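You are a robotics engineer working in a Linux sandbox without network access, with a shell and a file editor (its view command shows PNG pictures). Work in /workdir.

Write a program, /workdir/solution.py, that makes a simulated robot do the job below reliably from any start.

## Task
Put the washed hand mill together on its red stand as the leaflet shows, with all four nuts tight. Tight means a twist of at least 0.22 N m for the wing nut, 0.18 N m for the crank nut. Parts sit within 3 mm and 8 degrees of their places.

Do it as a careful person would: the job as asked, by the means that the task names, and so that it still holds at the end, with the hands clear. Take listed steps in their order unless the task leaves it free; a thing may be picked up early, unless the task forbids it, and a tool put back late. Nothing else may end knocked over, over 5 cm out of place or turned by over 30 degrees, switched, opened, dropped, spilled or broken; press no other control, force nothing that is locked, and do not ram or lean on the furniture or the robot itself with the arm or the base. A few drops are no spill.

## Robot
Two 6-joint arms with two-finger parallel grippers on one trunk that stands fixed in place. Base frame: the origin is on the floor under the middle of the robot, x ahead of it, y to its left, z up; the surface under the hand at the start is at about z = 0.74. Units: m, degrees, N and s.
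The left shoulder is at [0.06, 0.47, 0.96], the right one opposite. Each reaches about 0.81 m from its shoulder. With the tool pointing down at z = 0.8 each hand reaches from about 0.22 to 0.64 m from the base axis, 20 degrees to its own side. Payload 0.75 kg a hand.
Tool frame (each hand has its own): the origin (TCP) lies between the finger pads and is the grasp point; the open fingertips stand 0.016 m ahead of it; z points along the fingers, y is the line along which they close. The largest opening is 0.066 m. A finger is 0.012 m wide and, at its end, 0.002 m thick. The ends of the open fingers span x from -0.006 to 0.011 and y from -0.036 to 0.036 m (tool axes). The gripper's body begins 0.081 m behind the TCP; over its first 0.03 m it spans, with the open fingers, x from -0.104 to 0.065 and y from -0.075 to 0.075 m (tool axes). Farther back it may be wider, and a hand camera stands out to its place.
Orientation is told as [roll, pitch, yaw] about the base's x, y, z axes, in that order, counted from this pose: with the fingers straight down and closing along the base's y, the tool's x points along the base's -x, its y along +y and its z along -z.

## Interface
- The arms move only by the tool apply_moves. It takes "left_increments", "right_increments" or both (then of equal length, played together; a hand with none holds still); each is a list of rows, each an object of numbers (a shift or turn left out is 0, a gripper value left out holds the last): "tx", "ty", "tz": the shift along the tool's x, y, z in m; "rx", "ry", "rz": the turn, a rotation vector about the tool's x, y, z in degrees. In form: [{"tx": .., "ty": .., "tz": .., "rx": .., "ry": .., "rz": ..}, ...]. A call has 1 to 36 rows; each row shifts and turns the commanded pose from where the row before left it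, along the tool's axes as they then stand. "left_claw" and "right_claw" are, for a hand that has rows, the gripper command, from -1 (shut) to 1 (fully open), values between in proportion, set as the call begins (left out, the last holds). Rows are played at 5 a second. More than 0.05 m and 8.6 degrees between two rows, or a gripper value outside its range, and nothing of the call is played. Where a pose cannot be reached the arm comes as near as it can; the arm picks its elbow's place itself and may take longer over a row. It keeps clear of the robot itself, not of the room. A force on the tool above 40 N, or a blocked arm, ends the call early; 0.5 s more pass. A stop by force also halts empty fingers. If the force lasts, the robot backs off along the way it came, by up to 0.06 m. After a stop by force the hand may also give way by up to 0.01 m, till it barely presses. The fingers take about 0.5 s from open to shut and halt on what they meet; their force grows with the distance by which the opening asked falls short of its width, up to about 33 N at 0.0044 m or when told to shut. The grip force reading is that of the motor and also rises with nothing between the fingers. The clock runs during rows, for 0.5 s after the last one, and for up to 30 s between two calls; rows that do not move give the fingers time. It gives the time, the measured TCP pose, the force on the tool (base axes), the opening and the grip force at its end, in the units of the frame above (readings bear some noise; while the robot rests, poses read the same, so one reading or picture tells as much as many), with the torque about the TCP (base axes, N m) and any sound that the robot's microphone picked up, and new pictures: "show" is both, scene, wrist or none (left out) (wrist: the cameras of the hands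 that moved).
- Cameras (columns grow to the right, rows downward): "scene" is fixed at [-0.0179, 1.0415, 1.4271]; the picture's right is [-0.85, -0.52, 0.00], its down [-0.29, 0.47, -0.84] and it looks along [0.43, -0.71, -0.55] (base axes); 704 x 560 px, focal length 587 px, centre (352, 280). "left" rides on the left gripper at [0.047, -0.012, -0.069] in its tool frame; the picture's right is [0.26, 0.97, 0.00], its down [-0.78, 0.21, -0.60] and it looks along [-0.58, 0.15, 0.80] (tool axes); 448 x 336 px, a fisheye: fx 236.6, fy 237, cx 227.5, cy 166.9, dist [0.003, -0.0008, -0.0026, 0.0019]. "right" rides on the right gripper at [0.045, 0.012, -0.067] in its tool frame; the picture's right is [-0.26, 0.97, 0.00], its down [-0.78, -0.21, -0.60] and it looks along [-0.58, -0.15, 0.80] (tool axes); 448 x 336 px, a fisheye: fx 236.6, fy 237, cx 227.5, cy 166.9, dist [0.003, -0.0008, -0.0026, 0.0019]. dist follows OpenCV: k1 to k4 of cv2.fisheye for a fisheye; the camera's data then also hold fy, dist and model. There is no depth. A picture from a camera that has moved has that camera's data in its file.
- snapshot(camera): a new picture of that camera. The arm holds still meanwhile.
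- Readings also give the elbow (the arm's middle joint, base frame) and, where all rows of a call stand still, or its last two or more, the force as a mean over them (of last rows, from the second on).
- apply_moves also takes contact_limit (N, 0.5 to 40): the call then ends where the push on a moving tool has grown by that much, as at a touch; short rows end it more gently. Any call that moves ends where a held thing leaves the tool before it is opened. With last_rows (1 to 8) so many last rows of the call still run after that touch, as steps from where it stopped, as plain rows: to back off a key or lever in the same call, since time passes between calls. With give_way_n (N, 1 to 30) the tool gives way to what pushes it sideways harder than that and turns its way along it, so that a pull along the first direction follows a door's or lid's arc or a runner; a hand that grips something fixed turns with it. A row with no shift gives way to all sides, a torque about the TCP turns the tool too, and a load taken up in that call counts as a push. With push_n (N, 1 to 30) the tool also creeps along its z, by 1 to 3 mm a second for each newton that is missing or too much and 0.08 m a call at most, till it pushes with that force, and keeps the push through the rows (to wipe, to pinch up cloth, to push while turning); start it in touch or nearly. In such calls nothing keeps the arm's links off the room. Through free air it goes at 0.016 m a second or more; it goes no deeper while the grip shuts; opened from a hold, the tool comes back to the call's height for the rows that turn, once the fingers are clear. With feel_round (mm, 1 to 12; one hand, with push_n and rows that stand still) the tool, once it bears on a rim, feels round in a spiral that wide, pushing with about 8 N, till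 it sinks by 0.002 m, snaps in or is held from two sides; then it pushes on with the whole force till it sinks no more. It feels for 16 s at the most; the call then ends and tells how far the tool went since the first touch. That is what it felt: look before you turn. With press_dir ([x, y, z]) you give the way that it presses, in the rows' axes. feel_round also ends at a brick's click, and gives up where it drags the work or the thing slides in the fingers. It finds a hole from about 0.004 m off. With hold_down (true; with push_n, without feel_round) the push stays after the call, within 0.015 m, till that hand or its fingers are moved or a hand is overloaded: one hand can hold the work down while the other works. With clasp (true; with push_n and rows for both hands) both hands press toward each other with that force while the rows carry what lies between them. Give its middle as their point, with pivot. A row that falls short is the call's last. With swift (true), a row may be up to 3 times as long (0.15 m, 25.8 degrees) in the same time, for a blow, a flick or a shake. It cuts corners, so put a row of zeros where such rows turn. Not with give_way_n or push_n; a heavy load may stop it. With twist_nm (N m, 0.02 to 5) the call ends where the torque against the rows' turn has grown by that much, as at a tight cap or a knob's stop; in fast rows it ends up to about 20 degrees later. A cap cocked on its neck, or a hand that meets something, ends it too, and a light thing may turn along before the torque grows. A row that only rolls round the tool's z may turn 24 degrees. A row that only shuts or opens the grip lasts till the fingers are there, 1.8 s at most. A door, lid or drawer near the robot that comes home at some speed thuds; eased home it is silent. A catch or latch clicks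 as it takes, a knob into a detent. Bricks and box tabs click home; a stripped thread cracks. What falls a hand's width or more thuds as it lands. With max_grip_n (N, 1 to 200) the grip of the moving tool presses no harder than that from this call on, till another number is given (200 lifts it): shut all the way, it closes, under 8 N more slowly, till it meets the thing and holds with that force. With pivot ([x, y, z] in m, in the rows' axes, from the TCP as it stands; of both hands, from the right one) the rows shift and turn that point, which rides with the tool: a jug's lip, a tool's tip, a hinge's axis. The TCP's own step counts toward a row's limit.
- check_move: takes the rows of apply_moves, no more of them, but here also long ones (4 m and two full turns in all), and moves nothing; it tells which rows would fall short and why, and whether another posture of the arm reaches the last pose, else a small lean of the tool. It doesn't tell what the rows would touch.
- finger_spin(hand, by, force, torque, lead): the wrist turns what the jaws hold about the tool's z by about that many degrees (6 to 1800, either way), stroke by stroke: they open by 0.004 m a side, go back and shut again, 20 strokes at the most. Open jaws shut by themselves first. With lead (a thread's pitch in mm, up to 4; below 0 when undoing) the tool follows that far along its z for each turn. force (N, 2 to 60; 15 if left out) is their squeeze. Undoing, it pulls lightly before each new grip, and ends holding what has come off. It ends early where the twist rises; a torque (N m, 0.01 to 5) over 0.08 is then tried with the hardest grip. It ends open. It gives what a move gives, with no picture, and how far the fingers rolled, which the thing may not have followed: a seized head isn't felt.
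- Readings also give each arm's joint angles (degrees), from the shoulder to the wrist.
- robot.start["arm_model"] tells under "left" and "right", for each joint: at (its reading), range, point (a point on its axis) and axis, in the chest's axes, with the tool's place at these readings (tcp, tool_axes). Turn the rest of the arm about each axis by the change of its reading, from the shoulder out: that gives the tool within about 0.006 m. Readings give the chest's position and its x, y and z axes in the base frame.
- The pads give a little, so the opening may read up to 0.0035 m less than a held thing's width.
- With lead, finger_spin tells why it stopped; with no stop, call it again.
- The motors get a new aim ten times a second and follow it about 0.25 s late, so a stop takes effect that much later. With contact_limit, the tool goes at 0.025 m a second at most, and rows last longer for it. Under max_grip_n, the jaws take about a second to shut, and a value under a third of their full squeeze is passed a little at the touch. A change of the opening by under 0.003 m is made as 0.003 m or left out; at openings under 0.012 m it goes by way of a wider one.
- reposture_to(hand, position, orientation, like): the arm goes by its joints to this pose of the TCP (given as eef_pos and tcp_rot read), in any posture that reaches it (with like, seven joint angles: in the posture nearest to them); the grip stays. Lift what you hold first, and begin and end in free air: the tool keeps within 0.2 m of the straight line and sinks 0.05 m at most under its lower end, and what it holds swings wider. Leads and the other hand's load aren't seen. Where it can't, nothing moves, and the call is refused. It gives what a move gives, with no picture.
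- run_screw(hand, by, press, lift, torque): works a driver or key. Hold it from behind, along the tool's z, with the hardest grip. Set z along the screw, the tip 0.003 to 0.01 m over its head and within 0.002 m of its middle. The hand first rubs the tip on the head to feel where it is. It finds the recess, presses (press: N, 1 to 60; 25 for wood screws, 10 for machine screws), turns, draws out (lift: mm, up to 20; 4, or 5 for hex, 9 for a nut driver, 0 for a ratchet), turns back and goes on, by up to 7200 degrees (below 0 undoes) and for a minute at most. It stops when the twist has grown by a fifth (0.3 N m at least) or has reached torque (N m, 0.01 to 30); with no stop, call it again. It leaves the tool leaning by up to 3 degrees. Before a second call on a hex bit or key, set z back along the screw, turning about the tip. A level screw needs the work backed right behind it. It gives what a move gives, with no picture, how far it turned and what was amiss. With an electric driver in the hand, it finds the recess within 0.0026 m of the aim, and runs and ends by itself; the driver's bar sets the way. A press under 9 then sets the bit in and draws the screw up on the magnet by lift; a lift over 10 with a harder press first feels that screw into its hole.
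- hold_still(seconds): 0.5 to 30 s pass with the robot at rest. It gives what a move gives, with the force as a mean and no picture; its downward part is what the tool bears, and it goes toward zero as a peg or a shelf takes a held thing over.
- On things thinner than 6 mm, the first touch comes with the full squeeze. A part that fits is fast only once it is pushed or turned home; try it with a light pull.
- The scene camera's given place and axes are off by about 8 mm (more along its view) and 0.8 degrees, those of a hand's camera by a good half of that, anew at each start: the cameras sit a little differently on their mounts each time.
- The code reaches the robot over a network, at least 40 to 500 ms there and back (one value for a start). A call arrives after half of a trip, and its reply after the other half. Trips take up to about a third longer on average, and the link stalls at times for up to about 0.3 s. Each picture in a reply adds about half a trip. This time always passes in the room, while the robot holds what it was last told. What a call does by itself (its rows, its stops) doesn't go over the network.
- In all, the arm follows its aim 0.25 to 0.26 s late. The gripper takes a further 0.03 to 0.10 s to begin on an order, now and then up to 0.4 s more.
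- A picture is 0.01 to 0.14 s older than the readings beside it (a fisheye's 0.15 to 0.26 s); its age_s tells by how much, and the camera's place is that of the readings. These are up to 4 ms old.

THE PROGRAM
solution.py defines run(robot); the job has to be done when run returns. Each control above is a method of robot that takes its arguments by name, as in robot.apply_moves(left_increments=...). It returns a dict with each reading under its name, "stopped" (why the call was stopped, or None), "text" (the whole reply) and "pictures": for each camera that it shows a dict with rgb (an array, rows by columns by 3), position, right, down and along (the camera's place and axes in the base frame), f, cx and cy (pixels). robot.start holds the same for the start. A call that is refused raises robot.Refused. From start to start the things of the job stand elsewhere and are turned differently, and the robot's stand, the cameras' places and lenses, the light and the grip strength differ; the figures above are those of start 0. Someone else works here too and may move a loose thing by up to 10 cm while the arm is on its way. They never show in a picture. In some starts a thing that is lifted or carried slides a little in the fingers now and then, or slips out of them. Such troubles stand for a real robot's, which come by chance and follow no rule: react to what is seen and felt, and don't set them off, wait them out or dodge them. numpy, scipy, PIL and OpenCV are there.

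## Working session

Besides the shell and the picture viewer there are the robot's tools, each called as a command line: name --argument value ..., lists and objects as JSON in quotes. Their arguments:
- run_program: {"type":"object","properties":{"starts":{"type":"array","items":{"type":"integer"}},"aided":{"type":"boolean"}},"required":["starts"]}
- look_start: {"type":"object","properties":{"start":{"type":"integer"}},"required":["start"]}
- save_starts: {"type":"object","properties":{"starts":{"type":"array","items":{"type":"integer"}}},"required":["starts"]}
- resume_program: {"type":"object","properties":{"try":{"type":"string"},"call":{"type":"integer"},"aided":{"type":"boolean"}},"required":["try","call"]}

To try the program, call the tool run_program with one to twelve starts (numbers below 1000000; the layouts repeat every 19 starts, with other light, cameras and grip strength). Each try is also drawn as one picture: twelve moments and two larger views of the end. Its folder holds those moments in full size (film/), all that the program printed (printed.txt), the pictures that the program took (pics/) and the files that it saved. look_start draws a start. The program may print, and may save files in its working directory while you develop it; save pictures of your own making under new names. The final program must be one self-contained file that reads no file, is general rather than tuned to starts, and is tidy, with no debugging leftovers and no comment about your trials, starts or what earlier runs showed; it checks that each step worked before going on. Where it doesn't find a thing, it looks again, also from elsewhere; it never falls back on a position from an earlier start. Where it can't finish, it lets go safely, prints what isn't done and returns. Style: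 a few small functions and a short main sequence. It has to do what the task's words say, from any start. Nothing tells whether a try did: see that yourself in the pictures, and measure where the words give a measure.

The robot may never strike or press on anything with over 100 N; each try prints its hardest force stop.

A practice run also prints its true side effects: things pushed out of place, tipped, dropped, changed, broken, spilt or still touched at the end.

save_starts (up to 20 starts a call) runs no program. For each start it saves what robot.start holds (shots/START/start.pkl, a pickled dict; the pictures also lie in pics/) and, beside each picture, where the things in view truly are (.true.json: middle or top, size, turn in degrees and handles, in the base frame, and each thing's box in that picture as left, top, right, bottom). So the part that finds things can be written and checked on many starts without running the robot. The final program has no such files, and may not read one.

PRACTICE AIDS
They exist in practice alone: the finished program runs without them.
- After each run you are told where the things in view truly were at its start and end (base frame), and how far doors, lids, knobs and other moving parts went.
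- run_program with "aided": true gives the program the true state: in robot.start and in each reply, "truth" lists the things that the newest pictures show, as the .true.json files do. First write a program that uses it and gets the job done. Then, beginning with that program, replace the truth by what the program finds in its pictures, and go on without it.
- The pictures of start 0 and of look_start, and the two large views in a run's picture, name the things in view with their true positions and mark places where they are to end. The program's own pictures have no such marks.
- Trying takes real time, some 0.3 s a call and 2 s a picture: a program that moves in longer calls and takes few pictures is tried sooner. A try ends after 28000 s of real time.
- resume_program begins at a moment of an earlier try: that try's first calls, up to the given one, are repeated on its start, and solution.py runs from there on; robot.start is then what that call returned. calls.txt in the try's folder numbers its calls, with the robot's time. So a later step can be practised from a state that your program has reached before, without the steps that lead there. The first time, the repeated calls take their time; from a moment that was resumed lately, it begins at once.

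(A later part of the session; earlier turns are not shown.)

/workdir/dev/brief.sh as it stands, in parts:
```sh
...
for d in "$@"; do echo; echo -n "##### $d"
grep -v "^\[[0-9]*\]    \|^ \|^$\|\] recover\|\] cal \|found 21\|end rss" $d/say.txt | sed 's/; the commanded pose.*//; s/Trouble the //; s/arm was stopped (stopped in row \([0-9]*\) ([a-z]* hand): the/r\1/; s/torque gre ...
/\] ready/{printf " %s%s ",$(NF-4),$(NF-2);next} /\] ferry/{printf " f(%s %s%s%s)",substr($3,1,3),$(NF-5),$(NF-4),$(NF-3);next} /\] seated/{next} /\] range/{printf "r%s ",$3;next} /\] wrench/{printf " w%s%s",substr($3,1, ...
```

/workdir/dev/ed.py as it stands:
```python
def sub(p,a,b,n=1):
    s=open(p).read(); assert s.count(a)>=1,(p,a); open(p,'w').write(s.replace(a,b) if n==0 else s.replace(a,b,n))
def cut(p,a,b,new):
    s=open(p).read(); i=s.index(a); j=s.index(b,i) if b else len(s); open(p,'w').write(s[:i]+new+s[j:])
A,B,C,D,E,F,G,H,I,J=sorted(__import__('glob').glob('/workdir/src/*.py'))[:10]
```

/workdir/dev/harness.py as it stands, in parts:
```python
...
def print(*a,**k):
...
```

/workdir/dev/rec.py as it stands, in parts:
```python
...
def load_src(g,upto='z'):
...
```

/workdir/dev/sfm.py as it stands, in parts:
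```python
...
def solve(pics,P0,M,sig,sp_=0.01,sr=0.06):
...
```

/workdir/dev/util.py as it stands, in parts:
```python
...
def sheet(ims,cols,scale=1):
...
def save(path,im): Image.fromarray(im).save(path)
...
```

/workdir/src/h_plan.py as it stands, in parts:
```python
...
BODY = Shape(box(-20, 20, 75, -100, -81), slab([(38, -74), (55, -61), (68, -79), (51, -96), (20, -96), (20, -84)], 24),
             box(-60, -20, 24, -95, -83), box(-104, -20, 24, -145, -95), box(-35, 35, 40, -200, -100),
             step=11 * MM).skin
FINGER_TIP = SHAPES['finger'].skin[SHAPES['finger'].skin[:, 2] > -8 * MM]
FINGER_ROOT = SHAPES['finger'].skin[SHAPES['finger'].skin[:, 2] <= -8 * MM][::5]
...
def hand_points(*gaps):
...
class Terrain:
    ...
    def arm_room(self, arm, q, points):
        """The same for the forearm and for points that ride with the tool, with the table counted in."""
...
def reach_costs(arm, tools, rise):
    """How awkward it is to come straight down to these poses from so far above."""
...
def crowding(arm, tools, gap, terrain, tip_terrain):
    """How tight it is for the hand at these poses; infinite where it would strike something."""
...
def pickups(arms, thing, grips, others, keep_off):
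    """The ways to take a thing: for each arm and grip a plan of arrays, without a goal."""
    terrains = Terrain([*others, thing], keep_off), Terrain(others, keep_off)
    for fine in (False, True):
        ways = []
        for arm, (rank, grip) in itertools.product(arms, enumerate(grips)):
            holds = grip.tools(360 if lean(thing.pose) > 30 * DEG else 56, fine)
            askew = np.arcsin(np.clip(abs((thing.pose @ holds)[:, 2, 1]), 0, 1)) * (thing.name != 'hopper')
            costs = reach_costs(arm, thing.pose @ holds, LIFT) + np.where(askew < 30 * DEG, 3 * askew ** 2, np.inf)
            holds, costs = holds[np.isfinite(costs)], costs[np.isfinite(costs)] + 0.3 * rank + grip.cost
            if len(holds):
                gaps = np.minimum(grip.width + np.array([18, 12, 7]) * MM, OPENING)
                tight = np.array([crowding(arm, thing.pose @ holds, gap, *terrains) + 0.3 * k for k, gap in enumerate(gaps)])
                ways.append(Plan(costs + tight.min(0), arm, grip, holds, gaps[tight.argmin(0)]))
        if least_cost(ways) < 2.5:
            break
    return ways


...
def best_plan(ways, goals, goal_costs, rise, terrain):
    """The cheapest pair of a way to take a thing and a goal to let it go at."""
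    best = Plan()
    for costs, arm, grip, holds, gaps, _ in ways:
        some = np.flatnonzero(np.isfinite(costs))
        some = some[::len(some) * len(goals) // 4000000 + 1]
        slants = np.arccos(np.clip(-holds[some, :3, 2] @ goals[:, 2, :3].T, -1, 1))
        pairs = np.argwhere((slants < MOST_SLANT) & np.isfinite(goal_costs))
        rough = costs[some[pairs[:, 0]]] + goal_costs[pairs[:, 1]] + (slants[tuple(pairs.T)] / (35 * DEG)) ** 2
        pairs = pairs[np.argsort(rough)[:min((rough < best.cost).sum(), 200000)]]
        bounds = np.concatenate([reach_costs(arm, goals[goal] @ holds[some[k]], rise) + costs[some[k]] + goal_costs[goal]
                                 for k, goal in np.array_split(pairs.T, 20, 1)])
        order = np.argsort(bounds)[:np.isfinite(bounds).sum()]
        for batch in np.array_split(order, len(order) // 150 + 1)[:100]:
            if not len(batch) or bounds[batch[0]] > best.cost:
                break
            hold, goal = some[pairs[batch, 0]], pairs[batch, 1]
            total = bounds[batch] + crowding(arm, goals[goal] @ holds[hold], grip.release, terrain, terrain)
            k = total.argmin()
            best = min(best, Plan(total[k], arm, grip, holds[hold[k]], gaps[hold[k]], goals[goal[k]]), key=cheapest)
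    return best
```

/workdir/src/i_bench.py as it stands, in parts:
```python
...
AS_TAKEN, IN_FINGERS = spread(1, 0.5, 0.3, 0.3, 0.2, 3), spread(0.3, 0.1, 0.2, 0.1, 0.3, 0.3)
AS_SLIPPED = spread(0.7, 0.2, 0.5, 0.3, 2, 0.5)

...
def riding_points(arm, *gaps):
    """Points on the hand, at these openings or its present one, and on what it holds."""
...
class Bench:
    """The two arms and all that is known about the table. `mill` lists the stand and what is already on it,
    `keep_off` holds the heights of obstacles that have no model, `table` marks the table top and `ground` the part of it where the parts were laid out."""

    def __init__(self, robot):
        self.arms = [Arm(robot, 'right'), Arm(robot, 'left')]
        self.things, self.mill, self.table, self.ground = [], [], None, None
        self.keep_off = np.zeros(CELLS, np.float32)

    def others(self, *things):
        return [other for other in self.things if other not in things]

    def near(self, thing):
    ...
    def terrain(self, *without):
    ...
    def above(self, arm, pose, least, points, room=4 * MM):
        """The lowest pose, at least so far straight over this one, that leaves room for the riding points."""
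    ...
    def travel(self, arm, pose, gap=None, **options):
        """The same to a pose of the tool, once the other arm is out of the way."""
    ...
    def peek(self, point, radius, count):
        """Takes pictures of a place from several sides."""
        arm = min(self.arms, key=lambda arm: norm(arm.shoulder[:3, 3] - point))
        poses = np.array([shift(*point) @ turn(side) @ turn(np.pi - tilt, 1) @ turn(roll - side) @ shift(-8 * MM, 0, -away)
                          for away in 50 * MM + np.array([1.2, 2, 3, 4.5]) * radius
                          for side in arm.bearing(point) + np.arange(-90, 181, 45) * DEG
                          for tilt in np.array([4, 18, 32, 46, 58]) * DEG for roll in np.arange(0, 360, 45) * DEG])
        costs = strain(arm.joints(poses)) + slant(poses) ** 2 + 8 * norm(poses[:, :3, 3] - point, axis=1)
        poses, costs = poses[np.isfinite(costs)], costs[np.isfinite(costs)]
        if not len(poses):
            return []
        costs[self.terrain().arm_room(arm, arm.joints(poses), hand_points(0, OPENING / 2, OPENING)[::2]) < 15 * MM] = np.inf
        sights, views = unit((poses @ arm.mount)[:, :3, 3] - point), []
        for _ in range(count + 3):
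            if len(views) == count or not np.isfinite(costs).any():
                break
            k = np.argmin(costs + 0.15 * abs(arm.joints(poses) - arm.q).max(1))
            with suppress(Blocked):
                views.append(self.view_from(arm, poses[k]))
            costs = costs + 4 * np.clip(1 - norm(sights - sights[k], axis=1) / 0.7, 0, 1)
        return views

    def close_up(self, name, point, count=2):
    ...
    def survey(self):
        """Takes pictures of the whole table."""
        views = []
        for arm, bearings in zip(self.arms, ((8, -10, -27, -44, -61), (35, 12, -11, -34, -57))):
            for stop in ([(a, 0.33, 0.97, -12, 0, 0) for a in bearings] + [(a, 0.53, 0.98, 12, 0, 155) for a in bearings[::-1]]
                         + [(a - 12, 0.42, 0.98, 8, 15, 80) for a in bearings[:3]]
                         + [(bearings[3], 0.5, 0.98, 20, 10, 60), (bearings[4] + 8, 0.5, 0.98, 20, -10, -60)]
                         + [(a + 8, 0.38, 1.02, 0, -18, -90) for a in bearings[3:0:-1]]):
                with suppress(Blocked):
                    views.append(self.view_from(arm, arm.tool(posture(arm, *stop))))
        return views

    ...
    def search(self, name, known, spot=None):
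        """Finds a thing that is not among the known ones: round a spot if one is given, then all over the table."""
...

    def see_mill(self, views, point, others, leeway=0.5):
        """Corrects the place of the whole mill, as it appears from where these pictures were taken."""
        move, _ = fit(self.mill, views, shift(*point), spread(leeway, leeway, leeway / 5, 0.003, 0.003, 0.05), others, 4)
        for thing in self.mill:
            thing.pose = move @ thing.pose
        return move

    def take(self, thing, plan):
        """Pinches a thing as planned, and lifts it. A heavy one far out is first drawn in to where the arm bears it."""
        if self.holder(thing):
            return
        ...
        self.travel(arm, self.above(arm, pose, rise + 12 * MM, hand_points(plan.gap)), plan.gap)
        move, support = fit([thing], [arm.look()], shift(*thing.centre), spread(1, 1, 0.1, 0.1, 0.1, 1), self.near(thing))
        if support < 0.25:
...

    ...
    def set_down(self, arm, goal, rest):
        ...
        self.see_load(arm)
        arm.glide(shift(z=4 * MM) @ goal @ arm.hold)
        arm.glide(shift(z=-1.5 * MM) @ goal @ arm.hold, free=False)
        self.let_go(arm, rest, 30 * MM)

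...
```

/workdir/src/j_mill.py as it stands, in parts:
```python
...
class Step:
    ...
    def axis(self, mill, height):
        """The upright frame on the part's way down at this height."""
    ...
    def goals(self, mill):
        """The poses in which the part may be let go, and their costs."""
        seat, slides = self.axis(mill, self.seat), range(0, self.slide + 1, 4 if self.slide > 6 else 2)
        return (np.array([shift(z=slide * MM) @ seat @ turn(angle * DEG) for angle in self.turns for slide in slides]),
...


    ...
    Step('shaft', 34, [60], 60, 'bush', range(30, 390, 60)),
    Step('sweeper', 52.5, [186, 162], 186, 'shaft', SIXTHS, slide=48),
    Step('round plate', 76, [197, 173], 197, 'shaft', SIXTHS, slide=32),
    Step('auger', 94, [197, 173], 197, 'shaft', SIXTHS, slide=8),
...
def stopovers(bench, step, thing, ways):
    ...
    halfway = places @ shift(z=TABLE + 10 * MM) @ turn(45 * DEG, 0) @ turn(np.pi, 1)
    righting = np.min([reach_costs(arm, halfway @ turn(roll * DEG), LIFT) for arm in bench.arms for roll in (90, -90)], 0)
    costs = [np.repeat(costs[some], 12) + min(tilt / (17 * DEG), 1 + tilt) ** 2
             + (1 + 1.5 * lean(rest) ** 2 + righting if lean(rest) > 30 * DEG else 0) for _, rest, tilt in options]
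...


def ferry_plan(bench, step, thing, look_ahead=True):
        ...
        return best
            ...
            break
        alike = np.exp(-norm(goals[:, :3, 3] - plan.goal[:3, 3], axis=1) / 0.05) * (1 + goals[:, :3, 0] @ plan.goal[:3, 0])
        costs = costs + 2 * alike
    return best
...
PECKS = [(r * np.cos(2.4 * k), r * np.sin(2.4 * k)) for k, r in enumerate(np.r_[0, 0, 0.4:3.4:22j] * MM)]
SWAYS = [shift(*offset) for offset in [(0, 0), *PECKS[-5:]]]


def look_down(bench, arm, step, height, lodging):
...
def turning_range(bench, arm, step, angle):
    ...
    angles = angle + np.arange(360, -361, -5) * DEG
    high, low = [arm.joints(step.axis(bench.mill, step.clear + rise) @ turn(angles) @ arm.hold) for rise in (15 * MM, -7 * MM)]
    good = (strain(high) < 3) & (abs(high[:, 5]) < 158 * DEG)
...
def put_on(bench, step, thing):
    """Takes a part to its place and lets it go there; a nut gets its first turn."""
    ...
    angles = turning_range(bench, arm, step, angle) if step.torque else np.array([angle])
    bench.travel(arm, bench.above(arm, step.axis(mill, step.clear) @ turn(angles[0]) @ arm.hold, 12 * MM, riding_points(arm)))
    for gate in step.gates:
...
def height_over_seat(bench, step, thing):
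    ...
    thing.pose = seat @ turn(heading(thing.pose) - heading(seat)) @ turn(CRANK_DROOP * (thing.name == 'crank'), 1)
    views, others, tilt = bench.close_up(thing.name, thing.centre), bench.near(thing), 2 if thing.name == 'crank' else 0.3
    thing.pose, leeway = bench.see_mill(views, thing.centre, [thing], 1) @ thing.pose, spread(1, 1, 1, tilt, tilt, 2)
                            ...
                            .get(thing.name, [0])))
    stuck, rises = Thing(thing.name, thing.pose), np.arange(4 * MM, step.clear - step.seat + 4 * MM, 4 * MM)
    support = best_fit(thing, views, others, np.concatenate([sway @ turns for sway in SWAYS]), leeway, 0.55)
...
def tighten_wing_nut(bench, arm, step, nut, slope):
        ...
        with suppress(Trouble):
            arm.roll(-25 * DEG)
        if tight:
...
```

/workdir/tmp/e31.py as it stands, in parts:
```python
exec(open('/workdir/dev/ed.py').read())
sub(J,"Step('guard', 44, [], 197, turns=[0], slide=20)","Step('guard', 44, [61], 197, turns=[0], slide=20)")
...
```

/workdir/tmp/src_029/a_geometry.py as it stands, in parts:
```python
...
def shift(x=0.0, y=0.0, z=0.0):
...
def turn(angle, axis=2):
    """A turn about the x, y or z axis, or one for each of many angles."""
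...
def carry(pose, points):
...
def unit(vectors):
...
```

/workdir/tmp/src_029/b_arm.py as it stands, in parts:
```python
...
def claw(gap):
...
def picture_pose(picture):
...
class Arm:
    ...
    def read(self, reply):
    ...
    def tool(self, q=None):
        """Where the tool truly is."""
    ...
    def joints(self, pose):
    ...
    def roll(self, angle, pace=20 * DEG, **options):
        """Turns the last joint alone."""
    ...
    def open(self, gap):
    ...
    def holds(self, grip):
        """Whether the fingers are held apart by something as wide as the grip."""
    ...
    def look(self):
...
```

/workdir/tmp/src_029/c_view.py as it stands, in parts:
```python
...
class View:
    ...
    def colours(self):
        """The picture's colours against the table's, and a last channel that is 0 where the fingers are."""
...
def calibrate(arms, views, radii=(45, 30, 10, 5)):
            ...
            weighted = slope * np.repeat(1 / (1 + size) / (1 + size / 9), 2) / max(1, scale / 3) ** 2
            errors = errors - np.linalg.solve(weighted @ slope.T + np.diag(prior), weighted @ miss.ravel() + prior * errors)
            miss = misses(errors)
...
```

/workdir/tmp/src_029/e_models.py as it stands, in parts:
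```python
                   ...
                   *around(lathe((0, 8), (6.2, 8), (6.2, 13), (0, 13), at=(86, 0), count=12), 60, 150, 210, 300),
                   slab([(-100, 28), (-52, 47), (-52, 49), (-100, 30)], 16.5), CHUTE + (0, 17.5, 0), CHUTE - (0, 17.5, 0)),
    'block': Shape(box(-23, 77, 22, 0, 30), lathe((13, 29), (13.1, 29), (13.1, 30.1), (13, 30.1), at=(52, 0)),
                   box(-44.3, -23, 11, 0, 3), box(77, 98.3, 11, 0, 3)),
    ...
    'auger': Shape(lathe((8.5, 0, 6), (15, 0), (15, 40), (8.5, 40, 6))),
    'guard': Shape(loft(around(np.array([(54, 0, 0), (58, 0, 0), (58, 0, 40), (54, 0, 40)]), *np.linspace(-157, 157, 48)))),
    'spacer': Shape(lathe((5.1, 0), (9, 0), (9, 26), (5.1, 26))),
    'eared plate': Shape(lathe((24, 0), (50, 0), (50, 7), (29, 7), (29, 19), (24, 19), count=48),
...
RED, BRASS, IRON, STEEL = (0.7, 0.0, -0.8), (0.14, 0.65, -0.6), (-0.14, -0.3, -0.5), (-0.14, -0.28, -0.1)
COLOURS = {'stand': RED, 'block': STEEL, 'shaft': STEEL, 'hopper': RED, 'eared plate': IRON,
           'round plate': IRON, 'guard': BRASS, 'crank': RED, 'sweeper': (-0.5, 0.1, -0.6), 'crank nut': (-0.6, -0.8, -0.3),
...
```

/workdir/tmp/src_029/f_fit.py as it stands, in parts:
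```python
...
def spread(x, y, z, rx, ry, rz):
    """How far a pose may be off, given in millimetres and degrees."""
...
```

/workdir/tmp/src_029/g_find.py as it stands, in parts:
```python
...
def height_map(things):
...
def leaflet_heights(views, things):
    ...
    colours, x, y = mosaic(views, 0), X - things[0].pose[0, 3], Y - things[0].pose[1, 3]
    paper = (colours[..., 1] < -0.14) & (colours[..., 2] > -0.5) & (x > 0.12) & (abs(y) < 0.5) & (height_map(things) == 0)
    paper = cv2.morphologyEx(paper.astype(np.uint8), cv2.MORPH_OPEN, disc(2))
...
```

```bash
cd /workdir && cat > tmp/e32.py <<'EOF'
exec(open('/workdir/dev/ed.py').read())
sub(C,"            errors = errors - np.linalg.solve(weighted @ slope.T + np.diag(prior), weighted @ miss.ravel() + prior * errors)",
"            pull = weighted @ miss.ravel() + prior * errors\n            errors = errors - np.linalg.solve(weighted @ slope.T + np.diag(prior), pull)")
sub(E,"(-100, 30)], 16.5), CHUTE","(-100, 30)], 16.5),\n                   CHUTE")
sub(E,"(54, 0, 40)]), *np.linspace","(54, 0, 40)]),\n                               *np.linspace")
cut(E,"COLOURS = {","PERIODS","""COLOURS = {'stand': RED, 'block': STEEL, 'shaft': STEEL, 'hopper': RED, 'eared plate': IRON, 'round plate': IRON,
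           'guard': BRASS, 'crank': RED, 'sweeper': (-0.5, 0.1, -0.6), 'crank nut': (-0.6, -0.8, -0.3),
           'auger': STEEL, 'bush': BRASS, 'spacer': BRASS, 'buffer': (-0.06, -0.17, -1.1), 'wing nut': STEEL}
""")
sub(G,"    paper = (colours[..., 1] < -0.14) & (colours[..., 2] > -0.5) & (x > 0.12) & (abs(y) < 0.5) & (height_map(things) == 0)",
"    area = (x > 0.12) & (abs(y) < 0.5) & (height_map(things) == 0)\n    paper = (colours[..., 1] < -0.14) & (colours[..., 2] > -0.5) & area")
sub(H,"""                tight = np.array([crowding(arm, thing.pose @ holds, gap, *terrains) + 0.3 * k for k, gap in enumerate(gaps)])""",
"""                tight = np.array([crowding(arm, thing.pose @ holds, gap, *terrains) + 0.3 * k
                                  for k, gap in enumerate(gaps)])""")
sub(H,"""        bounds = np.concatenate([reach_costs(arm, goals[goal] @ holds[some[k]], rise) + costs[some[k]] + goal_costs[goal]
                                 for k, goal in np.array_split(pairs.T, 20, 1)])""",
"""        pairs[:, 0] = some[pairs[:, 0]]
        bounds = np.concatenate([reach_costs(arm, goals[goal] @ holds[hold], rise) + costs[hold] + goal_costs[goal]
                                 for hold, goal in np.array_split(pairs.T, 20, 1)])""")
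sub(H,"hold, goal = some[pairs[batch, 0]], pairs[batch, 1]","hold, goal = pairs[batch].T")
sub(I,"`table` marks the table top and `ground` the part of it where","`table` marks the table top and `ground` the\n    part of it where")
sub(I,"""        poses = np.array([shift(*point) @ turn(side) @ turn(np.pi - tilt, 1) @ turn(roll - side) @ shift(-8 * MM, 0, -away)
                          for away""","""        poses = np.array([shift(*point) @ turn(side) @ turn(np.pi - tilt, 1) @ turn(roll - side)
                          @ shift(-8 * MM, 0, -away) for away""")
sub(I,"        costs[self.terrain().arm_room(arm, arm.joints(poses), hand_points(0, OPENING / 2, OPENING)[::2]) < 15 * MM] = np.inf",
"        room = self.terrain().arm_room(arm, arm.joints(poses), hand_points(0, OPENING / 2, OPENING)[::2])\n        costs[room < 15 * MM] = np.inf")
sub(I,"for a in bearings] + [(a, 0.53","for a in bearings]\n                         + [(a, 0.53")
sub(I,"        move, _ = fit(self.mill, views, shift(*point), spread(leeway, leeway, leeway / 5, 0.003, 0.003, 0.05), others, 4)",
"        leeway = spread(drift, drift, drift / 5, 0.003, 0.003, 0.05)\n        move, _ = fit(self.mill, views, shift(*point), leeway, others, 4)")
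sub(I,"others, leeway=0.5):","others, drift=0.5):")
sub(I,"        move, support = fit([thing], [arm.look()], shift(*thing.centre), spread(1, 1, 0.1, 0.1, 0.1, 1), self.near(thing))",
"        move, support = fit([thing], [arm.look()], shift(*thing.centre), AS_MEASURED, self.near(thing))")
sub(I,"AS_SLIPPED = spread(0.7, 0.2, 0.5, 0.3, 2, 0.5)","AS_MEASURED, AS_SLIPPED = spread(1, 1, 0.1, 0.1, 0.1, 1), spread(0.7, 0.2, 0.5, 0.3, 2, 0.5)")
sub(J,"turn(roll * DEG), LIFT) for arm in","turn(roll * DEG), LIFT)\n                       for arm in")
sub(J,"""        alike = np.exp(-norm(goals[:, :3, 3] - plan.goal[:3, 3], axis=1) / 0.05) * (1 + goals[:, :3, 0] @ plan.goal[:3, 0])
        costs = costs + 2 * alike""","""        nearby = np.exp(-norm(goals[:, :3, 3] - plan.goal[:3, 3], axis=1) / 0.05)
        costs = costs + 2 * nearby * (1 + goals[:, :3, 0] @ plan.goal[:3, 0])""")
sub(J,"@ arm.hold) for rise in (15","@ arm.hold)\n                 for rise in (15")
sub(J,"    bench.travel(arm, bench.above(arm, step.axis(mill, step.clear) @ turn(angles[0]) @ arm.hold, 12 * MM, riding_points(arm)))",
"    entry = step.axis(mill, step.clear) @ turn(angles[0]) @ arm.hold\n    bench.travel(arm, bench.above(arm, entry, 12 * MM, riding_points(arm)))")
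cut(J,"    views, others, tilt = bench.close_up","    stuck, rises","""    views, others = bench.close_up(thing.name, thing.centre), bench.near(thing)
    thing.pose = bench.see_mill(views, thing.centre, [thing], 1) @ thing.pose
    tilt = 2 if thing.name == 'crank' else 0.3
    turns, leeway = turn(np.radians(PLAY.get(thing.name, [0]))), spread(1, 1, 1, tilt, tilt, 2)
""")
sub(J,"SWAYS = [shift(*offset) for offset in [(0, 0), *PECKS[-5:]]]\n","""SWAYS = [shift(*offset) for offset in [(0, 0), *PECKS[-5:]]]
PLAY = {'wing nut': range(0, 180, 20), 'sweeper': (0, -7, 7), 'crank': (0, -6, 6, -12, 12, -18, 18)}
""")
EOF
python3 tmp/e32.py; awk 'length>120{print FILENAME":"FNR": "$0}' src/*.py; cat src/*.py > tmp/all.py; python3 -m pyflakes tmp/all.py 2>&1 | head; sleep 420; cat tmp/mockA.txt tmp/mockB.txt | cut -c1-900
```

```text
python3.13: No module named pyflakes
start 0: | bus L0.4 t8/8 d4 | sha L1.4 t24/24 d0 | swe L5.0 t48/48 d0 | rou L1.7 t0/0 d24 | aug L0.4 t16/16 d0 | gua L1.6 t16/16 d12 | spa f(spa R1.3 g0) L0.4 t8/8 d4 | spa L1.0 t24/24 d0 | spa L0.0 t0/0 d0 | ear L1.1 t0/0 d16 | buf L0.2 t0/0 d0 | buf f(buf R1.1 g0) L0.2 t0/0 d0 | buf L2.0 t32/32 d4 | win f(win R4.0 g1) L0.5 t0/0 d0 r310 wl0 | win f(win L5.3 g1) L0.4 t8/8 d0 r320 wl0 | win f(win L5.3 g1) L0.5 t0/0 d0 r310 wl0 | hop L0.8 t21/22 d0 | cra f(cra R3.7 g0) L0.1 t8/8 d0 | cra f(cra R0.6 g0) L0.0 t0/0 d0 r310 wl0 wl0 The mill is put together and its four nuts are tight.
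    calls 872 pics 288 rows 7579 85s rss 169
start 1: | bus L1.0 t16/16 d4 | sha L0.6 t16/16 d0 | swe L6.8 t44/44 d0 | rou L1.8 t8/8 d20 | aug L2.5 t32/32 d0 | gua L1.6 t16/16 d12 | spa L0.1 t8/8 d0 | spa L0.1 t0/0 d0 | spa L0.0 t0/0 d0 | ear L1.1 t0/0 d16 | buf L0.3 t0/0 d4 | buf L0.3 t0/0 d4 | buf f(buf R0.9 g0) L0.4 t8/8 d4 | win f(win R5.4 g1) L0.5 t0/0 d0 r310 wl0 | win f(win L8.7 g2) f(win L4.2 g1) L0.5 t0/0 d0 r315 wl0 | win f(win L6.8 g1) L0.5 t0/0 d0 r310 wl0 | hop L0.8 t22/22 d0 | cra f(cra R0.9 g0) L0.0 t0/0 d0 | cra L0.0 t0/0 d0 r310 wl0 wl0 The mill is put together and its four nuts are tight.
    calls 850 pics 282 rows 7141 93s rss 174
start 2: | bus L0.7 t16/16 d2 | sha L0.8 t16/16 d0 | swe f(swe R5.3 g0) L3.0 t0/0 d44 | rou L1.7 t0/0 d24 | aug L0.4 t16/16 d0 | gua L1.6 t16/16 d12 | spa L0.0 t0/0 d0 | spa L0.1 t8/8 d0 | spa L0.0 t0/0 d0 | ear L1.1 t0/0 d16 | buf L0.3 t0/0 d4 | buf L0.7 t16/16 d0 | buf f(buf R0.8 g0) L0.3 t0/0 d4 | win f(win L5.3 g1) L0.4 t8/8 d0 r295 wl0 | win f(win R5.0 g1) L0.4 t0/0 d0 r310 wl0 | win f(win L4.3 g1) L0.4 t0/0 d0 r310 wl0 | hop L0.8 t21/22 d0 | cra f(cra R1.4 g0) L0.0 t0/0 d0 | cra L0.5 t16/16 d0 r305 wl0 wl0 The mill is put together and its four nuts are tight.
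    calls 853 pics 282 rows 7329 92s rss 179
start 3: | bus L4.1 t11/64 d6 | sha L0.1 t8/8 d0 | swe L3.1 t8/8 d40 | rou L1.7 t0/0 d24 | aug L0.5 t16/16 d0 | gua L1.7 t16/16 d12 | spa L0.0 t0/0 d0 | spa L0.1 t0/0 d0 | spa L0.1 t8/8 d0 | ear L1.1 t0/0 d16 | buf L0.3 t0/0 d4 | buf L0.7 t16/16 d2 | buf f(buf R2.8 g0) L0.4 t8/8 d4 | win f(win L4.9 g1) L0.4 t8/8 d0 r315 wl0 | win f(win L4.4 g1) L0.4 t8/8 d0 r195 wl0 | win f(win L9.9 g2) f(win L4.2 g1) L0.5 t0/0 d0 r315 wl0 | hop L0.8 t22/22 d0 | cra f(cra R4.4 g1) L2.0 t32/32 d0 | cra L0.0 t0/0 d0 r310 wl0 wl0 The mill is put together and its four nuts are tight.
    calls 848 pics 282 rows 6989 99s rss 179
start 9: | bus R0.5 t8/8 d4 | sha R0.3 t8/8 d0 | swe R3.8 t40/40 d4 | rou R2.0 t16/16 d12 | aug R0.5 t16/16 d0 | gua L2.2 t24/24 d12 | spa R2.1 t24/24 d0 | spa R0.8 t16/16 d0 | spa R0.1 t8/8 d0 | ear L1.8 t32/32 d0 | buf R1.7 t16/16 d2 | buf R0.9 t16/16 d2 | buf R0.7 t16/16 d2 | win f(win L6.8 g1) R2.3 t24/24 d0 r25 wr20 | win f(win L8.4 g2) f(win L5.1 g1) R0.9 t16/16 d0 r60 wl0 | win f(win R7.2 g1) f(win R4.4 g1) R0.5 t8/8 d0 r295 wr0 | hop L0.8 t22/22 d0 | cra R0.4 t16/16 d0 | cra R0.5 t16/16 d0 r135 wr8 wr8 The mill is put together and its four nuts are tight.
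    calls 835 pics 276 rows 7455 100s rss 173
start 10: | bus L2.3 t32/32 d4 | sha L0.6 t16/16 d0 | swe L3.1 t16/16 d36 | rou L1.7 t0/0 d24 | aug f(aug R1.5 g0) L0.4 t16/16 d0 | gua L1.7 t16/16 d12 | spa L0.0 t0/0 d0 | spa f(spa R1.3 g0) L0.4 t16/16 d0 | spa f(spa R1.3 g0) L0.5 t16/16 d0 | ear L1.1 t0/0 d16 | buf L2.5 t32/32 d4 | buf L0.7 t16/16 d2 | buf f(buf R0.9 g0) L0.4 t8/8 d4 | win f(win L6.0 g1) L0.5 t8/8 d0 r315 wl0 | win f(win L7.1 g1) f(win L5.0 g1) L0.4 t8/8 d0 r180 wl0 | win f(win L4.2 g1) L0.4 t8/8 d0 r265 wl0 | hop L0.8 t21/22 d0 | cra f(cra R2.3 g0) L0.0 t0/0 d0 | cra L0.0 t0/0 d0 r310 wl0 wl0 The mill is put together and its four nuts are tight.
    calls 906 pics 300 rows 7679 97s rss 173
start 11: | bus f(bus R2.2 g0) L0.3 t0/0 d4 | sha L0.7 t16/16 d0 | swe L3.0 t0/0 d44 | rou L1.7 t0/0 d24 | aug L0.4 t16/16 d0 | gua L1.6 t16/16 d12 | spa L2.4 t32/32 d0 | spa L0.1 t0/0 d0 | spa L0.0 t0/0 d0 | ear L1.1 t0/0 d16 | buf L0.7 t16/16 d4 | buf L0.3 t0/0 d4 | buf L0.7 t16/16 d4 | win f(win L6.0 g1) L0.4 t0/0 d0 r310 wl0 | win f(win L8.8 g2) f(win L4.2 g1) L0.5 t0/0 d0 r315 wl0 | win f(win L7.2 g1) f(win L4.2 g1) L0.5 t8/8 d0 r240 wl0 | hop L0.8 t21/22 d0 | cra f(cra R0.5 g0) L0.0 t0/0 d0 | cra f(cra R0.6 g0) L0.0 t0/0 d0 r310 wl0 wl0 The mill is put together and its four nuts are tight.
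    calls 881 pics 294 rows 7310 90s rss 174
start 12: | bus L0.4 t8/8 d4 | sha L0.6 t16/16 d0 | swe f(swe R4.9 g0) L3.4 t24/24 d36 | rou L1.7 t0/0 d24 | aug L0.4 t16/16 d0 | gua L1.6 t16/16 d12 | spa L0.5 t16/16 d0 | spa L0.0 t0/0 d0 | spa L0.1 t0/0 d0 | ear L1.1 t0/0 d16 | buf f(buf R1.5 g0) L0.7 t16/16 d4 | buf f(buf R1.3 g0) L0.6 t8/8 d2 | buf L0.3 t0/0 d4 | win f(win L8.1 g2) f(win L5.6 g1) L0.4 t8/8 d0 r315 wl0 | win f(win L5.4 g1) L0.4 t0/0 d0 r315 wl0 | win f(win R4.5 g1) L0.5 t8/8 d0 r320 wl0 | hop L0.8 t22/22 d0 | cra f(cra R1.1 g0) L0.0 t0/0 d0 | cra L0.1 t8/8 d0 r310 wl0 wl0 The mill is put together and its four nuts are tight.
    calls 891 pics 294 rows 7478 92s rss 175
```

```bash
cd /workdir && python3 - <<'EOF'
import glob,re,numpy as np,collections
R=collections.defaultdict(list)
for d in sorted(glob.glob('runs/02*')):
    try: L=open(d+'/say.txt').read().splitlines()
    except: continue
    cur=None
    for l in L:
        m=re.search(r'ready (.*) \(.* t(\d+)/(\d+) slide (\d+)',l)
        if m: cur=(m[1],int(m[3]),int(m[4]))
        m=re.search(r'glide put_on.*miss \[\s*\S+\s+\S+\s+(\S+)\].*F \[\s*\S+\s+\S+\s+(\S+)\]',l)
        if m and cur and cur[0] in('sweeper','round plate'): R[cur].append('%.0f/%.0f'%(float(m[1]),float(m[2])))
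for k in sorted(R): print(k,' '.join(R[k]))
EOF
ls runs/029_start177/ runs/029_start177/film | head -40 | tr '\n' ' '
```

```text
('round plate', 24, 0) 3/4 3/8 3/6 3/4 2/4 1/-3 3/4 2/0 2/-1 2/0 2/2 2/-1 2/2 2/3 4/6 3/1 2/-3 4/9 2/-0 2/-2 2/2 2/1 2/5 2/1 2/3 2/1 2/1 3/2 2/1 3/-2 2/1 2/3 2/2 1/-2 2/3 1/-0 2/1 0/-1 2/-0 2/2 1/0 2/-3 2/-1 2/-2
('sweeper', 16, 20) 5/16
('sweeper', 24, 16) 6/11 1/1 6/17 5/14 4/19 4/12 7/10 5/10 3/4 5/10 5/7 4/10 -0/0 0/0 4/9 1/-0 4/9
('sweeper', 24, 20) 1/1 2/0 1/1 1/1 2/2 2/4 1/2 1/-0 1/2 2/6 2/0 1/2 0/-0 2/6 1/0 2/3 1/3
('sweeper', 24, 24) -0/-0
('sweeper', 32, 12) 1/0 1/0
('sweeper', 40, 4) 0/0 1/2
('sweeper', 46, 0) 1/3
('sweeper', 46, 4) 1/0
('sweeper', 48, 0) 2/3 1/3
runs/029_start177/: calls.txt ck_125.pkl ck_149.pkl ck_79.pkl film film.png log.pkl log.pkl01 pics printed.txt say.txt shots_0042.jpg shots_0125.jpg shots_0181.jpg solution.py src  runs/029_start177/film: 00_0s.png 01_24s.png 02_52s.png 03_94s.png 04_156s.png 05_200s.png 06_252s.png 07_322s.png 08_410s.png 09_575s.png 10_718s.png 11_854s.png 
```

```bash
cd /workdir && pkill -f dev/mock.py; cat > tmp/e33.py <<'EOF'
exec(open('/workdir/dev/ed.py').read())
sub(H,"box(-60, -20, 24, -95, -83)","box(-52, -20, 24, -95, -85.5)")
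sub(J,"SIXTHS, slide=48)","SIXTHS, slide=32)")
cut(J,"        seat, slides = self.axis(mill, self.seat), range","\n\nPOSTS","""        seat, slides = self.axis(mill, self.seat), np.arange(0, self.slide + 1, 4 if self.slide > 6 else 2)
        poses = [shift(z=slide * MM) @ seat @ turn(angle * DEG) for angle in self.turns for slide in slides]
        return np.array(poses), np.tile(slides, len(self.turns)) / (8 if self.name in HEAVY else 15)
""")
EOF
python3 tmp/e33.py; export OMP_NUM_THREADS=1; (timeout 2400 python3 dev/mock.py 0 1 2 3 4 5 6 7 8 > tmp/mockA.txt 2>&1 &) ; (timeout 2400 python3 dev/mock.py 9 10 11 12 13 14 15 16 17 18 > tmp/mockB.txt 2>&1 &) ; sleep 560; cat > tmp/ms.py <<'EOF'
import re
for f in 'AB':
    for s in open(f'/workdir/tmp/mock{f}.txt').read().split('start ')[1:]:
        p=s.split('|'); print(p[0].strip()[:40],'|'.join(x.strip() for x in p[1:] if x[1:4] in('swe','rou','gua','ear')),' '.join(re.findall(r' (r\d+)',s)),'OK' if 'put together' in s else 'BAD','!' * s.count('!!'))
EOF
python3 tmp/ms.py
```

```text
0: swe L5.0 t48/48 d0|rou L2.1 t32/32 d0|gua L1.6 t16/16 d12|ear L1.3 t24/24 d0 r310 r320 r310 r310 OK 
1: swe L6.8 t44/44 d0|rou L2.4 t24/24 d4|gua L1.6 t16/16 d12|ear L1.2 t16/16 d0 r310 r315 r310 r310 OK 
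2: swe f(swe R5.4 g0) L3.1 t32/32 d8|rou L2.2 t32/32 d0|gua L1.6 t16/16 d12|ear L1.3 t16/16 d0 r315 r310 r310 r305 OK 
3: swe L3.0 t32/32 d4|rou L2.2 t32/32 d0|gua L1.7 t16/16 d12|ear L1.3 t16/16 d0 r315 r320 r315 r310 OK 
4: f(cra L4.4 g1) swe L2.8 t32/32 d4|rou L2.0 t32/32 d0|gua L1.6 t16/16 d12|ear L1.3 t24/24 d0 r110 r320 r315 r315 OK 
5: swe L2.8 t32/32 d4|rou L2.1 t32/32 d0|gua L1.6 t16/16 d12|ear L1.2 t16/16 d0 r140 r320 r315 r315 OK 
9: swe R3.8 t40/40 d4|rou L2.1 t32/32 d0|gua L2.2 t24/24 d12|ear L1.7 t32/32 d0 r25 r60 r295 r135 OK 
10: swe L2.9 t32/32 d4|rou L2.2 t32/32 d0|gua L1.7 t16/16 d12|ear L1.3 t24/24 d0 r315 r320 r315 r310 OK 
11: swe L3.2 t32/32 d8|rou L2.1 t32/32 d0|gua L1.6 t16/16 d12|ear L1.2 t16/16 d0 r310 r315 r320 r310 OK 
12: swe f(swe R4.3 g0) L2.8 t32/32 d4|rou L2.2 t32/32 d0|gua L1.6 t16/16 d12|ear L1.3 t16/16 d0 r315 r315 r320 r310 OK 
13: f(cra L1.7 g0) swe L2.7 t32/32 d4|rou L2.2 t32/32 d0|gua L1.6 t16/16 d12|ear L1.3 t24/24 d0 r310 r310 r315 r310 OK 
14: swe L4.3 t24/24 d28|rou L2.2 t32/32 d0|gua L1.6 t16/16 d12|ear L1.2 t16/16 d0 r165 r320 r315 r310 OK 
```

```bash
cd /workdir && python3 - <<'EOF'
from PIL import Image
import glob
fs=sorted(glob.glob('runs/029_start177/film/*.png'))+sorted(glob.glob('runs/029_start173/film/*.png'))
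ims=[Image.open(f).convert('RGB') for f in fs]; print(ims[0].size)
W,H=320,int(320*ims[0].size[1]/ims[0].size[0]); S=Image.new('RGB',(W*6,H*4))
for k,im in enumerate(ims): S.paste(im.resize((W,H)),(k%6*W,k//6*H))
S.save('tmp/sheet.jpg')
EOF
```

```text
(640, 400)
```

View /workdir/tmp/sheet.jpg

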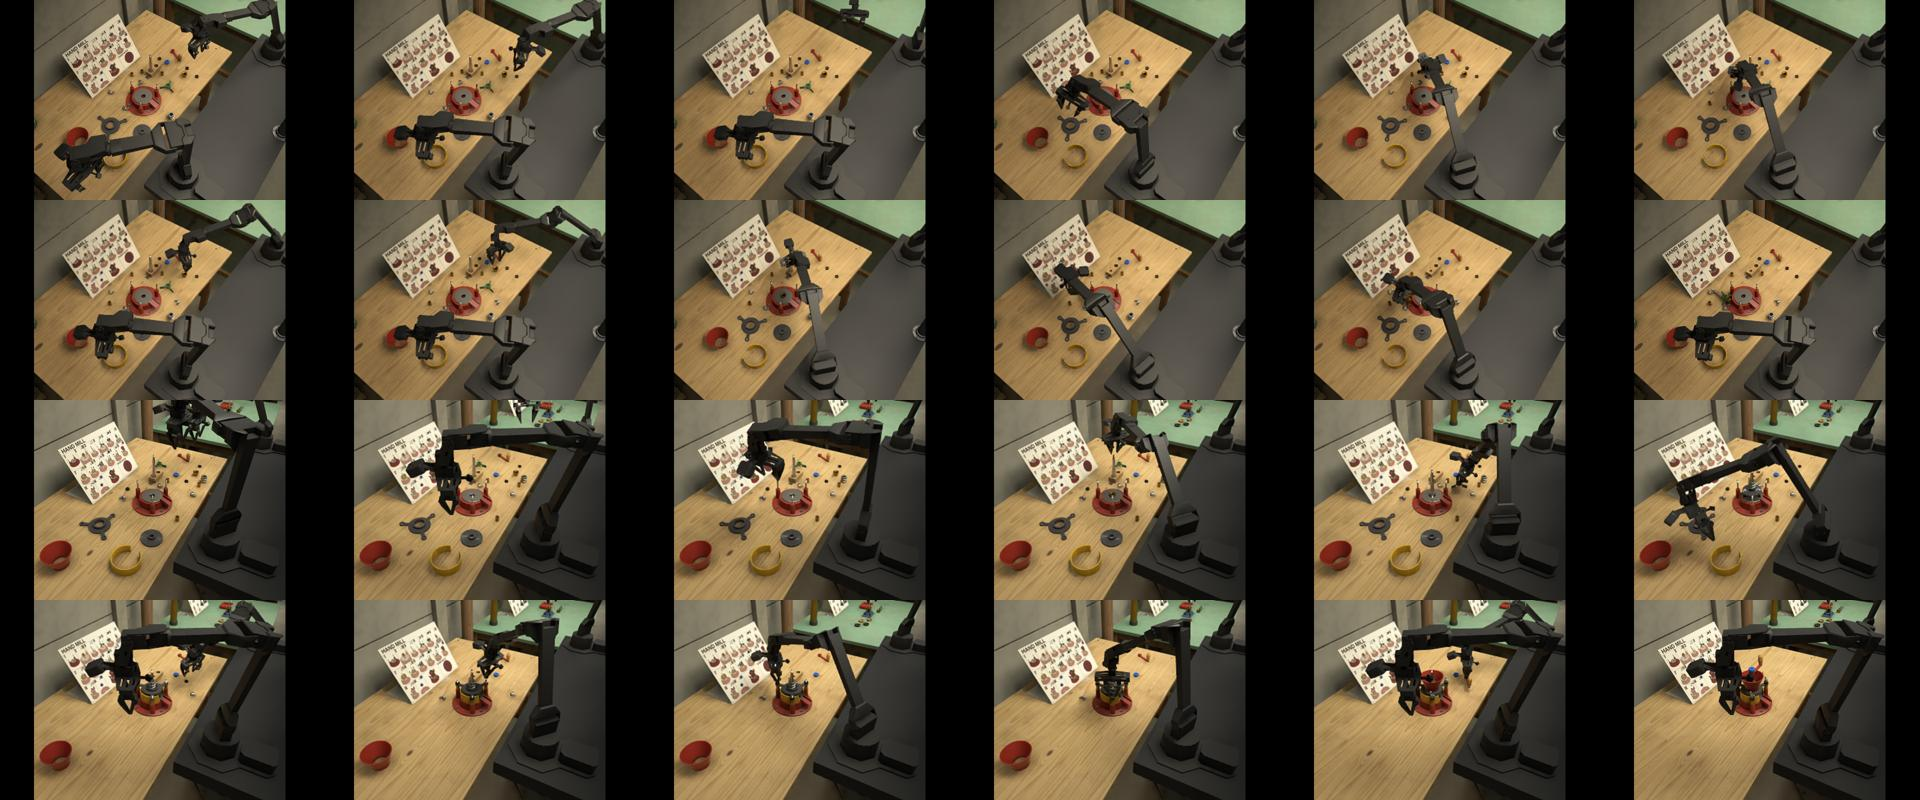

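```bash
cd /workdir && cat > tmp/v9.py <<'EOF'
exec(open('/workdir/dev/rec.py').read()); load_src(globals())
from PIL import Image
a=np.array(Image.open(sorted(__import__('glob').glob('runs/029_start173/film/*.png'))[11]).convert('RGB'))[60:250,150:340]
ims=[cv2.resize(((a/255.)**0.5*255).astype(np.uint8),(570,570),interpolation=cv2.INTER_CUBIC)]
class R: pass
best=[]
for n in range(19):
    r=R(); r.start=pickle.load(open(f'shots/{n}/start.pkl','rb')); p=r.start['pictures']['scene']; C=picture_pose(p)
    for s in('left','right'):
        T=Arm(r,s).tool(); d=carry(T,np.array([0,0,-.1]))-C[:3,3]; c=d@C[:3,:3]; uv=c[:2]/c[2]*p['f']+(p['cx'],p['cy'])
        if 50<uv[0]<650 and 50<uv[1]<510: best.append((abs(unit(d)@T[:3,1]),n,s,T,C,p,uv,norm(d)))
for w,n,s,T,C,p,uv,d in sorted(best,key=lambda b:-b[0])[:2]:
    h=0.13*p['f']/d; k=285/h; im=cv2.warpAffine(((np.array(p['rgb'])/255.)**0.5*255).astype(np.uint8),np.array([[k,0,285-k*uv[0]],[0,k,285-k*uv[1]]]),(570,570),flags=cv2.INTER_CUBIC)
    def px(x,z): c=carry(inv(C)@T,np.array([x,0,z])*MM); return tuple(((c[:2]/c[2]*p['f']+(p['cx'],p['cy'])-uv)*k+285).astype(int))
    P=[(0,16),(-20,-81),(-20,-85.5),(-52,-85.5),(-52,-95),(-104,-95),(-104,-145),(-35,-145)]
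    for u,v in zip(P,P[1:]): cv2.line(im,px(*u),px(*v),(0,255,0),1)
    ims.append(im); print(n,s,w,d)
cv2.imwrite('tmp/sheet.jpg',np.hstack(ims)[...,::-1])
EOF
python3 tmp/v9.py
```

```text
18 left 0.9355372255547466 0.8321409206176974
5 right 0.9265594046271267 1.1878289038255134
```

View /workdir/tmp/sheet.jpg

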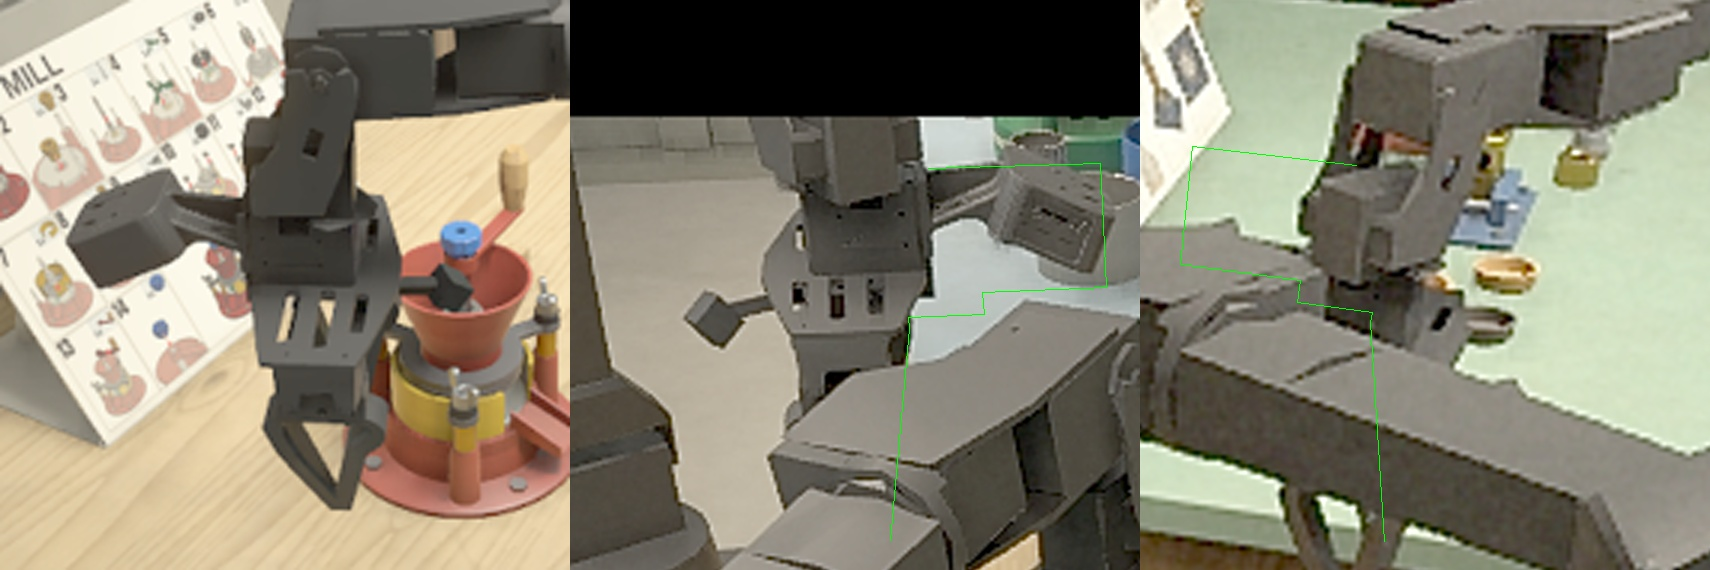

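```bash
cd /workdir && pkill -f dev/mock.py; cat > tmp/e34.py <<'EOF'
exec(open('/workdir/dev/ed.py').read())
cut(H,"             box(-52, -20, 24","FINGER_TIP =","             box(-104, -20, 24, -145, -95), box(-40, 38, 40, -200, -85), step=11 * MM).skin\n")
EOF
python3 tmp/e34.py; export OMP_NUM_THREADS=1; (timeout 2400 python3 dev/mock.py 6 7 8 0 1 2 3 4 5 > tmp/mockA.txt 2>&1 &) ; (timeout 2400 python3 dev/mock.py 15 16 17 18 9 10 11 12 13 14 > tmp/mockB.txt 2>&1 &) ; sleep 570; python3 tmp/ms.py
```

```text
6: f(spa L6.1 g1) f(win L8.7 g2) swe L2.7 t32/32 d12|rou L1.8 t32/32 d0|gua L1.7 t16/16 d12|ear L1.2 t16/16 d0 r95 r310 r315 r310 OK 
7: swe L2.7 t32/32 d12|rou L1.9 t32/32 d0|gua L1.7 t16/16 d12|ear L1.2 t24/24 d0 r315 r320 r310 r310 OK 
8: swe L4.9 t24/24 d32|rou L1.8 t32/32 d0|gua L1.7 t16/16 d12|ear L1.3 t24/24 d0 r115 r320 r315 r310 OK 
0: swe L5.0 t48/48 d0|rou L1.8 t32/32 d0|gua L1.6 t16/16 d12|ear L1.2 t24/24 d0 r310 r320 r310 r310 OK 
1: swe L6.8 t44/44 d0|rou L2.1 t32/32 d0|gua L1.6 t16/16 d12|ear L1.2 t16/16 d0 r310 r315 r310 r310 OK 
2: swe f(swe R5.1 g0) L2.8 t32/32 d12|rou L1.9 t32/32 d0|gua L1.6 t16/16 d12|ear L1.3 t24/24 d0 r315 r310 r310 r305 OK 
15: swe L2.7 t32/32 d12|rou L1.8 t32/32 d0|gua L1.7 t16/16 d12|ear L1.2 t24/24 d0 r90 r320 r310 r310 OK 
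16: swe f(swe R5.9 g0) L2.9 t32/32 d12|rou L1.9 t32/32 d0|gua L1.6 t16/16 d12|ear L1.2 t24/24 d0 r310 r310 r315 r310 OK 
17: f(win L8.8 g2) swe L2.6 t32/32 d12|rou L1.8 t32/32 d0|gua L1.8 t16/16 d12|ear L1.2 t24/24 d0 r110 r310 r320 r310 OK 
18: swe L2.8 t32/32 d12|rou L1.8 t32/32 d0|gua L1.6 t16/16 d12|ear L1.3 t16/16 d0 r310 r310 r315 r310 OK 
9: swe R3.8 t40/40 d4|rou L1.8 t32/32 d0|gua L2.2 t24/24 d12|ear L1.7 t32/32 d0 r25 r60 r295 r135 OK 
10: swe L2.8 t32/32 d12|rou L1.9 t32/32 d0|gua L1.7 t16/16 d12|ear L1.3 t24/24 d0 r315 r320 r315 r310 OK 
```

```bash
cd /workdir && grep "!!" runs/029_start1{73,74,76,79,81,84,88}/say.txt | sed 's/runs.029_start//; s/.say.txt//; s/Trouble the//; s/; the commanded.*//; s/arm was stopped (stopped in//' | grep -v "torque grew" | cut -c1-120; cat dev/sol_dev.py; sleep 330; python3 tmp/ms.py | grep -c OK; python3 tmp/ms.py | grep  "BAD\|!"
```

```text
173:[629] !! call  left  row 2 (left hand): the held thing left the tool
173:[742] !! call  left  row 2 (left hand): the held thing left the tool
174:[218] !! call  left  row 8 (left hand): the held thing left the tool
174:[753] !! call  left  row 2 (left hand): the held thing left the tool
174:[941] !! enter  crank nut does not go into its place
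176:[92] !! glide  left arm cannot reach that far
176:[99] !! glide  left arm cannot reach that far
176:[555] !! call  left  row 2 (left hand): the held thing left the tool
176:[825] !! call  left  row 2 (left hand): the held thing left the tool
176:[1076] !! take  crank nut is not where it was
176:[1082] !! take  crank nut is not where it was
176:[1088] !! take  crank nut is not where it was
176:[1296] !! enter  crank nut does not go into its place
176:[1301] !! see_load  crank nut has slipped from the fingers
179:[206] !! call  left  row 8 (left hand): the held thing left the tool
179:[548] !! call  left  row 2 (left hand): the held thing left the tool
179:[662] !! call  left  row 2 (left hand): the held thing left the tool
181:[506] !! call  left  row 30 (left hand): the arm was blocked (hand on something outside)
181:[508] !! call  left  row 6 (left hand): the held thing left the tool
181:[577] !! call  left  row 2 (left hand): the held thing left the tool
181:[711] !! call  left  row 2 (left hand): the held thing left the tool
181:[829] !! call  left  row 2 (left hand): the held thing left the tool
184:[584] !! call  left  row 2 (left hand): the held thing left the tool
184:[708] !! call  left  row 2 (left hand): the held thing left the tool
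184:[826] !! call  left  row 2 (left hand): the held thing left the tool
188:[409] !! call  left  row 7 (left hand): the held thing left the tool
188:[638] !! glide  left arm cannot reach that far
188:[719] !! call  left  row 2 (left hand): the held thing left the tool
188:[860] !! call  left  row 2 (left hand): the held thing left the tool
exec(open('/workdir/dev/harness.py').read())
run=guarded(run,8000,1700)
18
```

```bash
cd /workdir && python3 - <<'EOF'
exec(open('/workdir/dev/ed.py').read())
sub(J,"            arm.roll(-25 * DEG)","            arm.roll(-25 * DEG, claw=claw(SPIN_GAP))")
EOF
export OMP_NUM_THREADS=1; (cd tmp/t_start0 && rm -rf * && timeout 500 python3 ../h4.py 2>&1 | tail -3; grep -c . say.txt; grep "!!\|FAILED\|Error" say.txt | grep -v twist | head -5); python3 tmp/ms.py | grep -c OK; cp dev/sol_dev.py solution.py; df -h /workdir | tail -1; du -sh runs | tail -1
```

```text
Starting over, as the held thing left the tool (forced).
The mill is put together and its four nuts are tight.
615
[17] !! put_on Trouble the held thing left the tool (forced)
19
/dev/vda        252G   13G   69G  16% /
10G	runs
```

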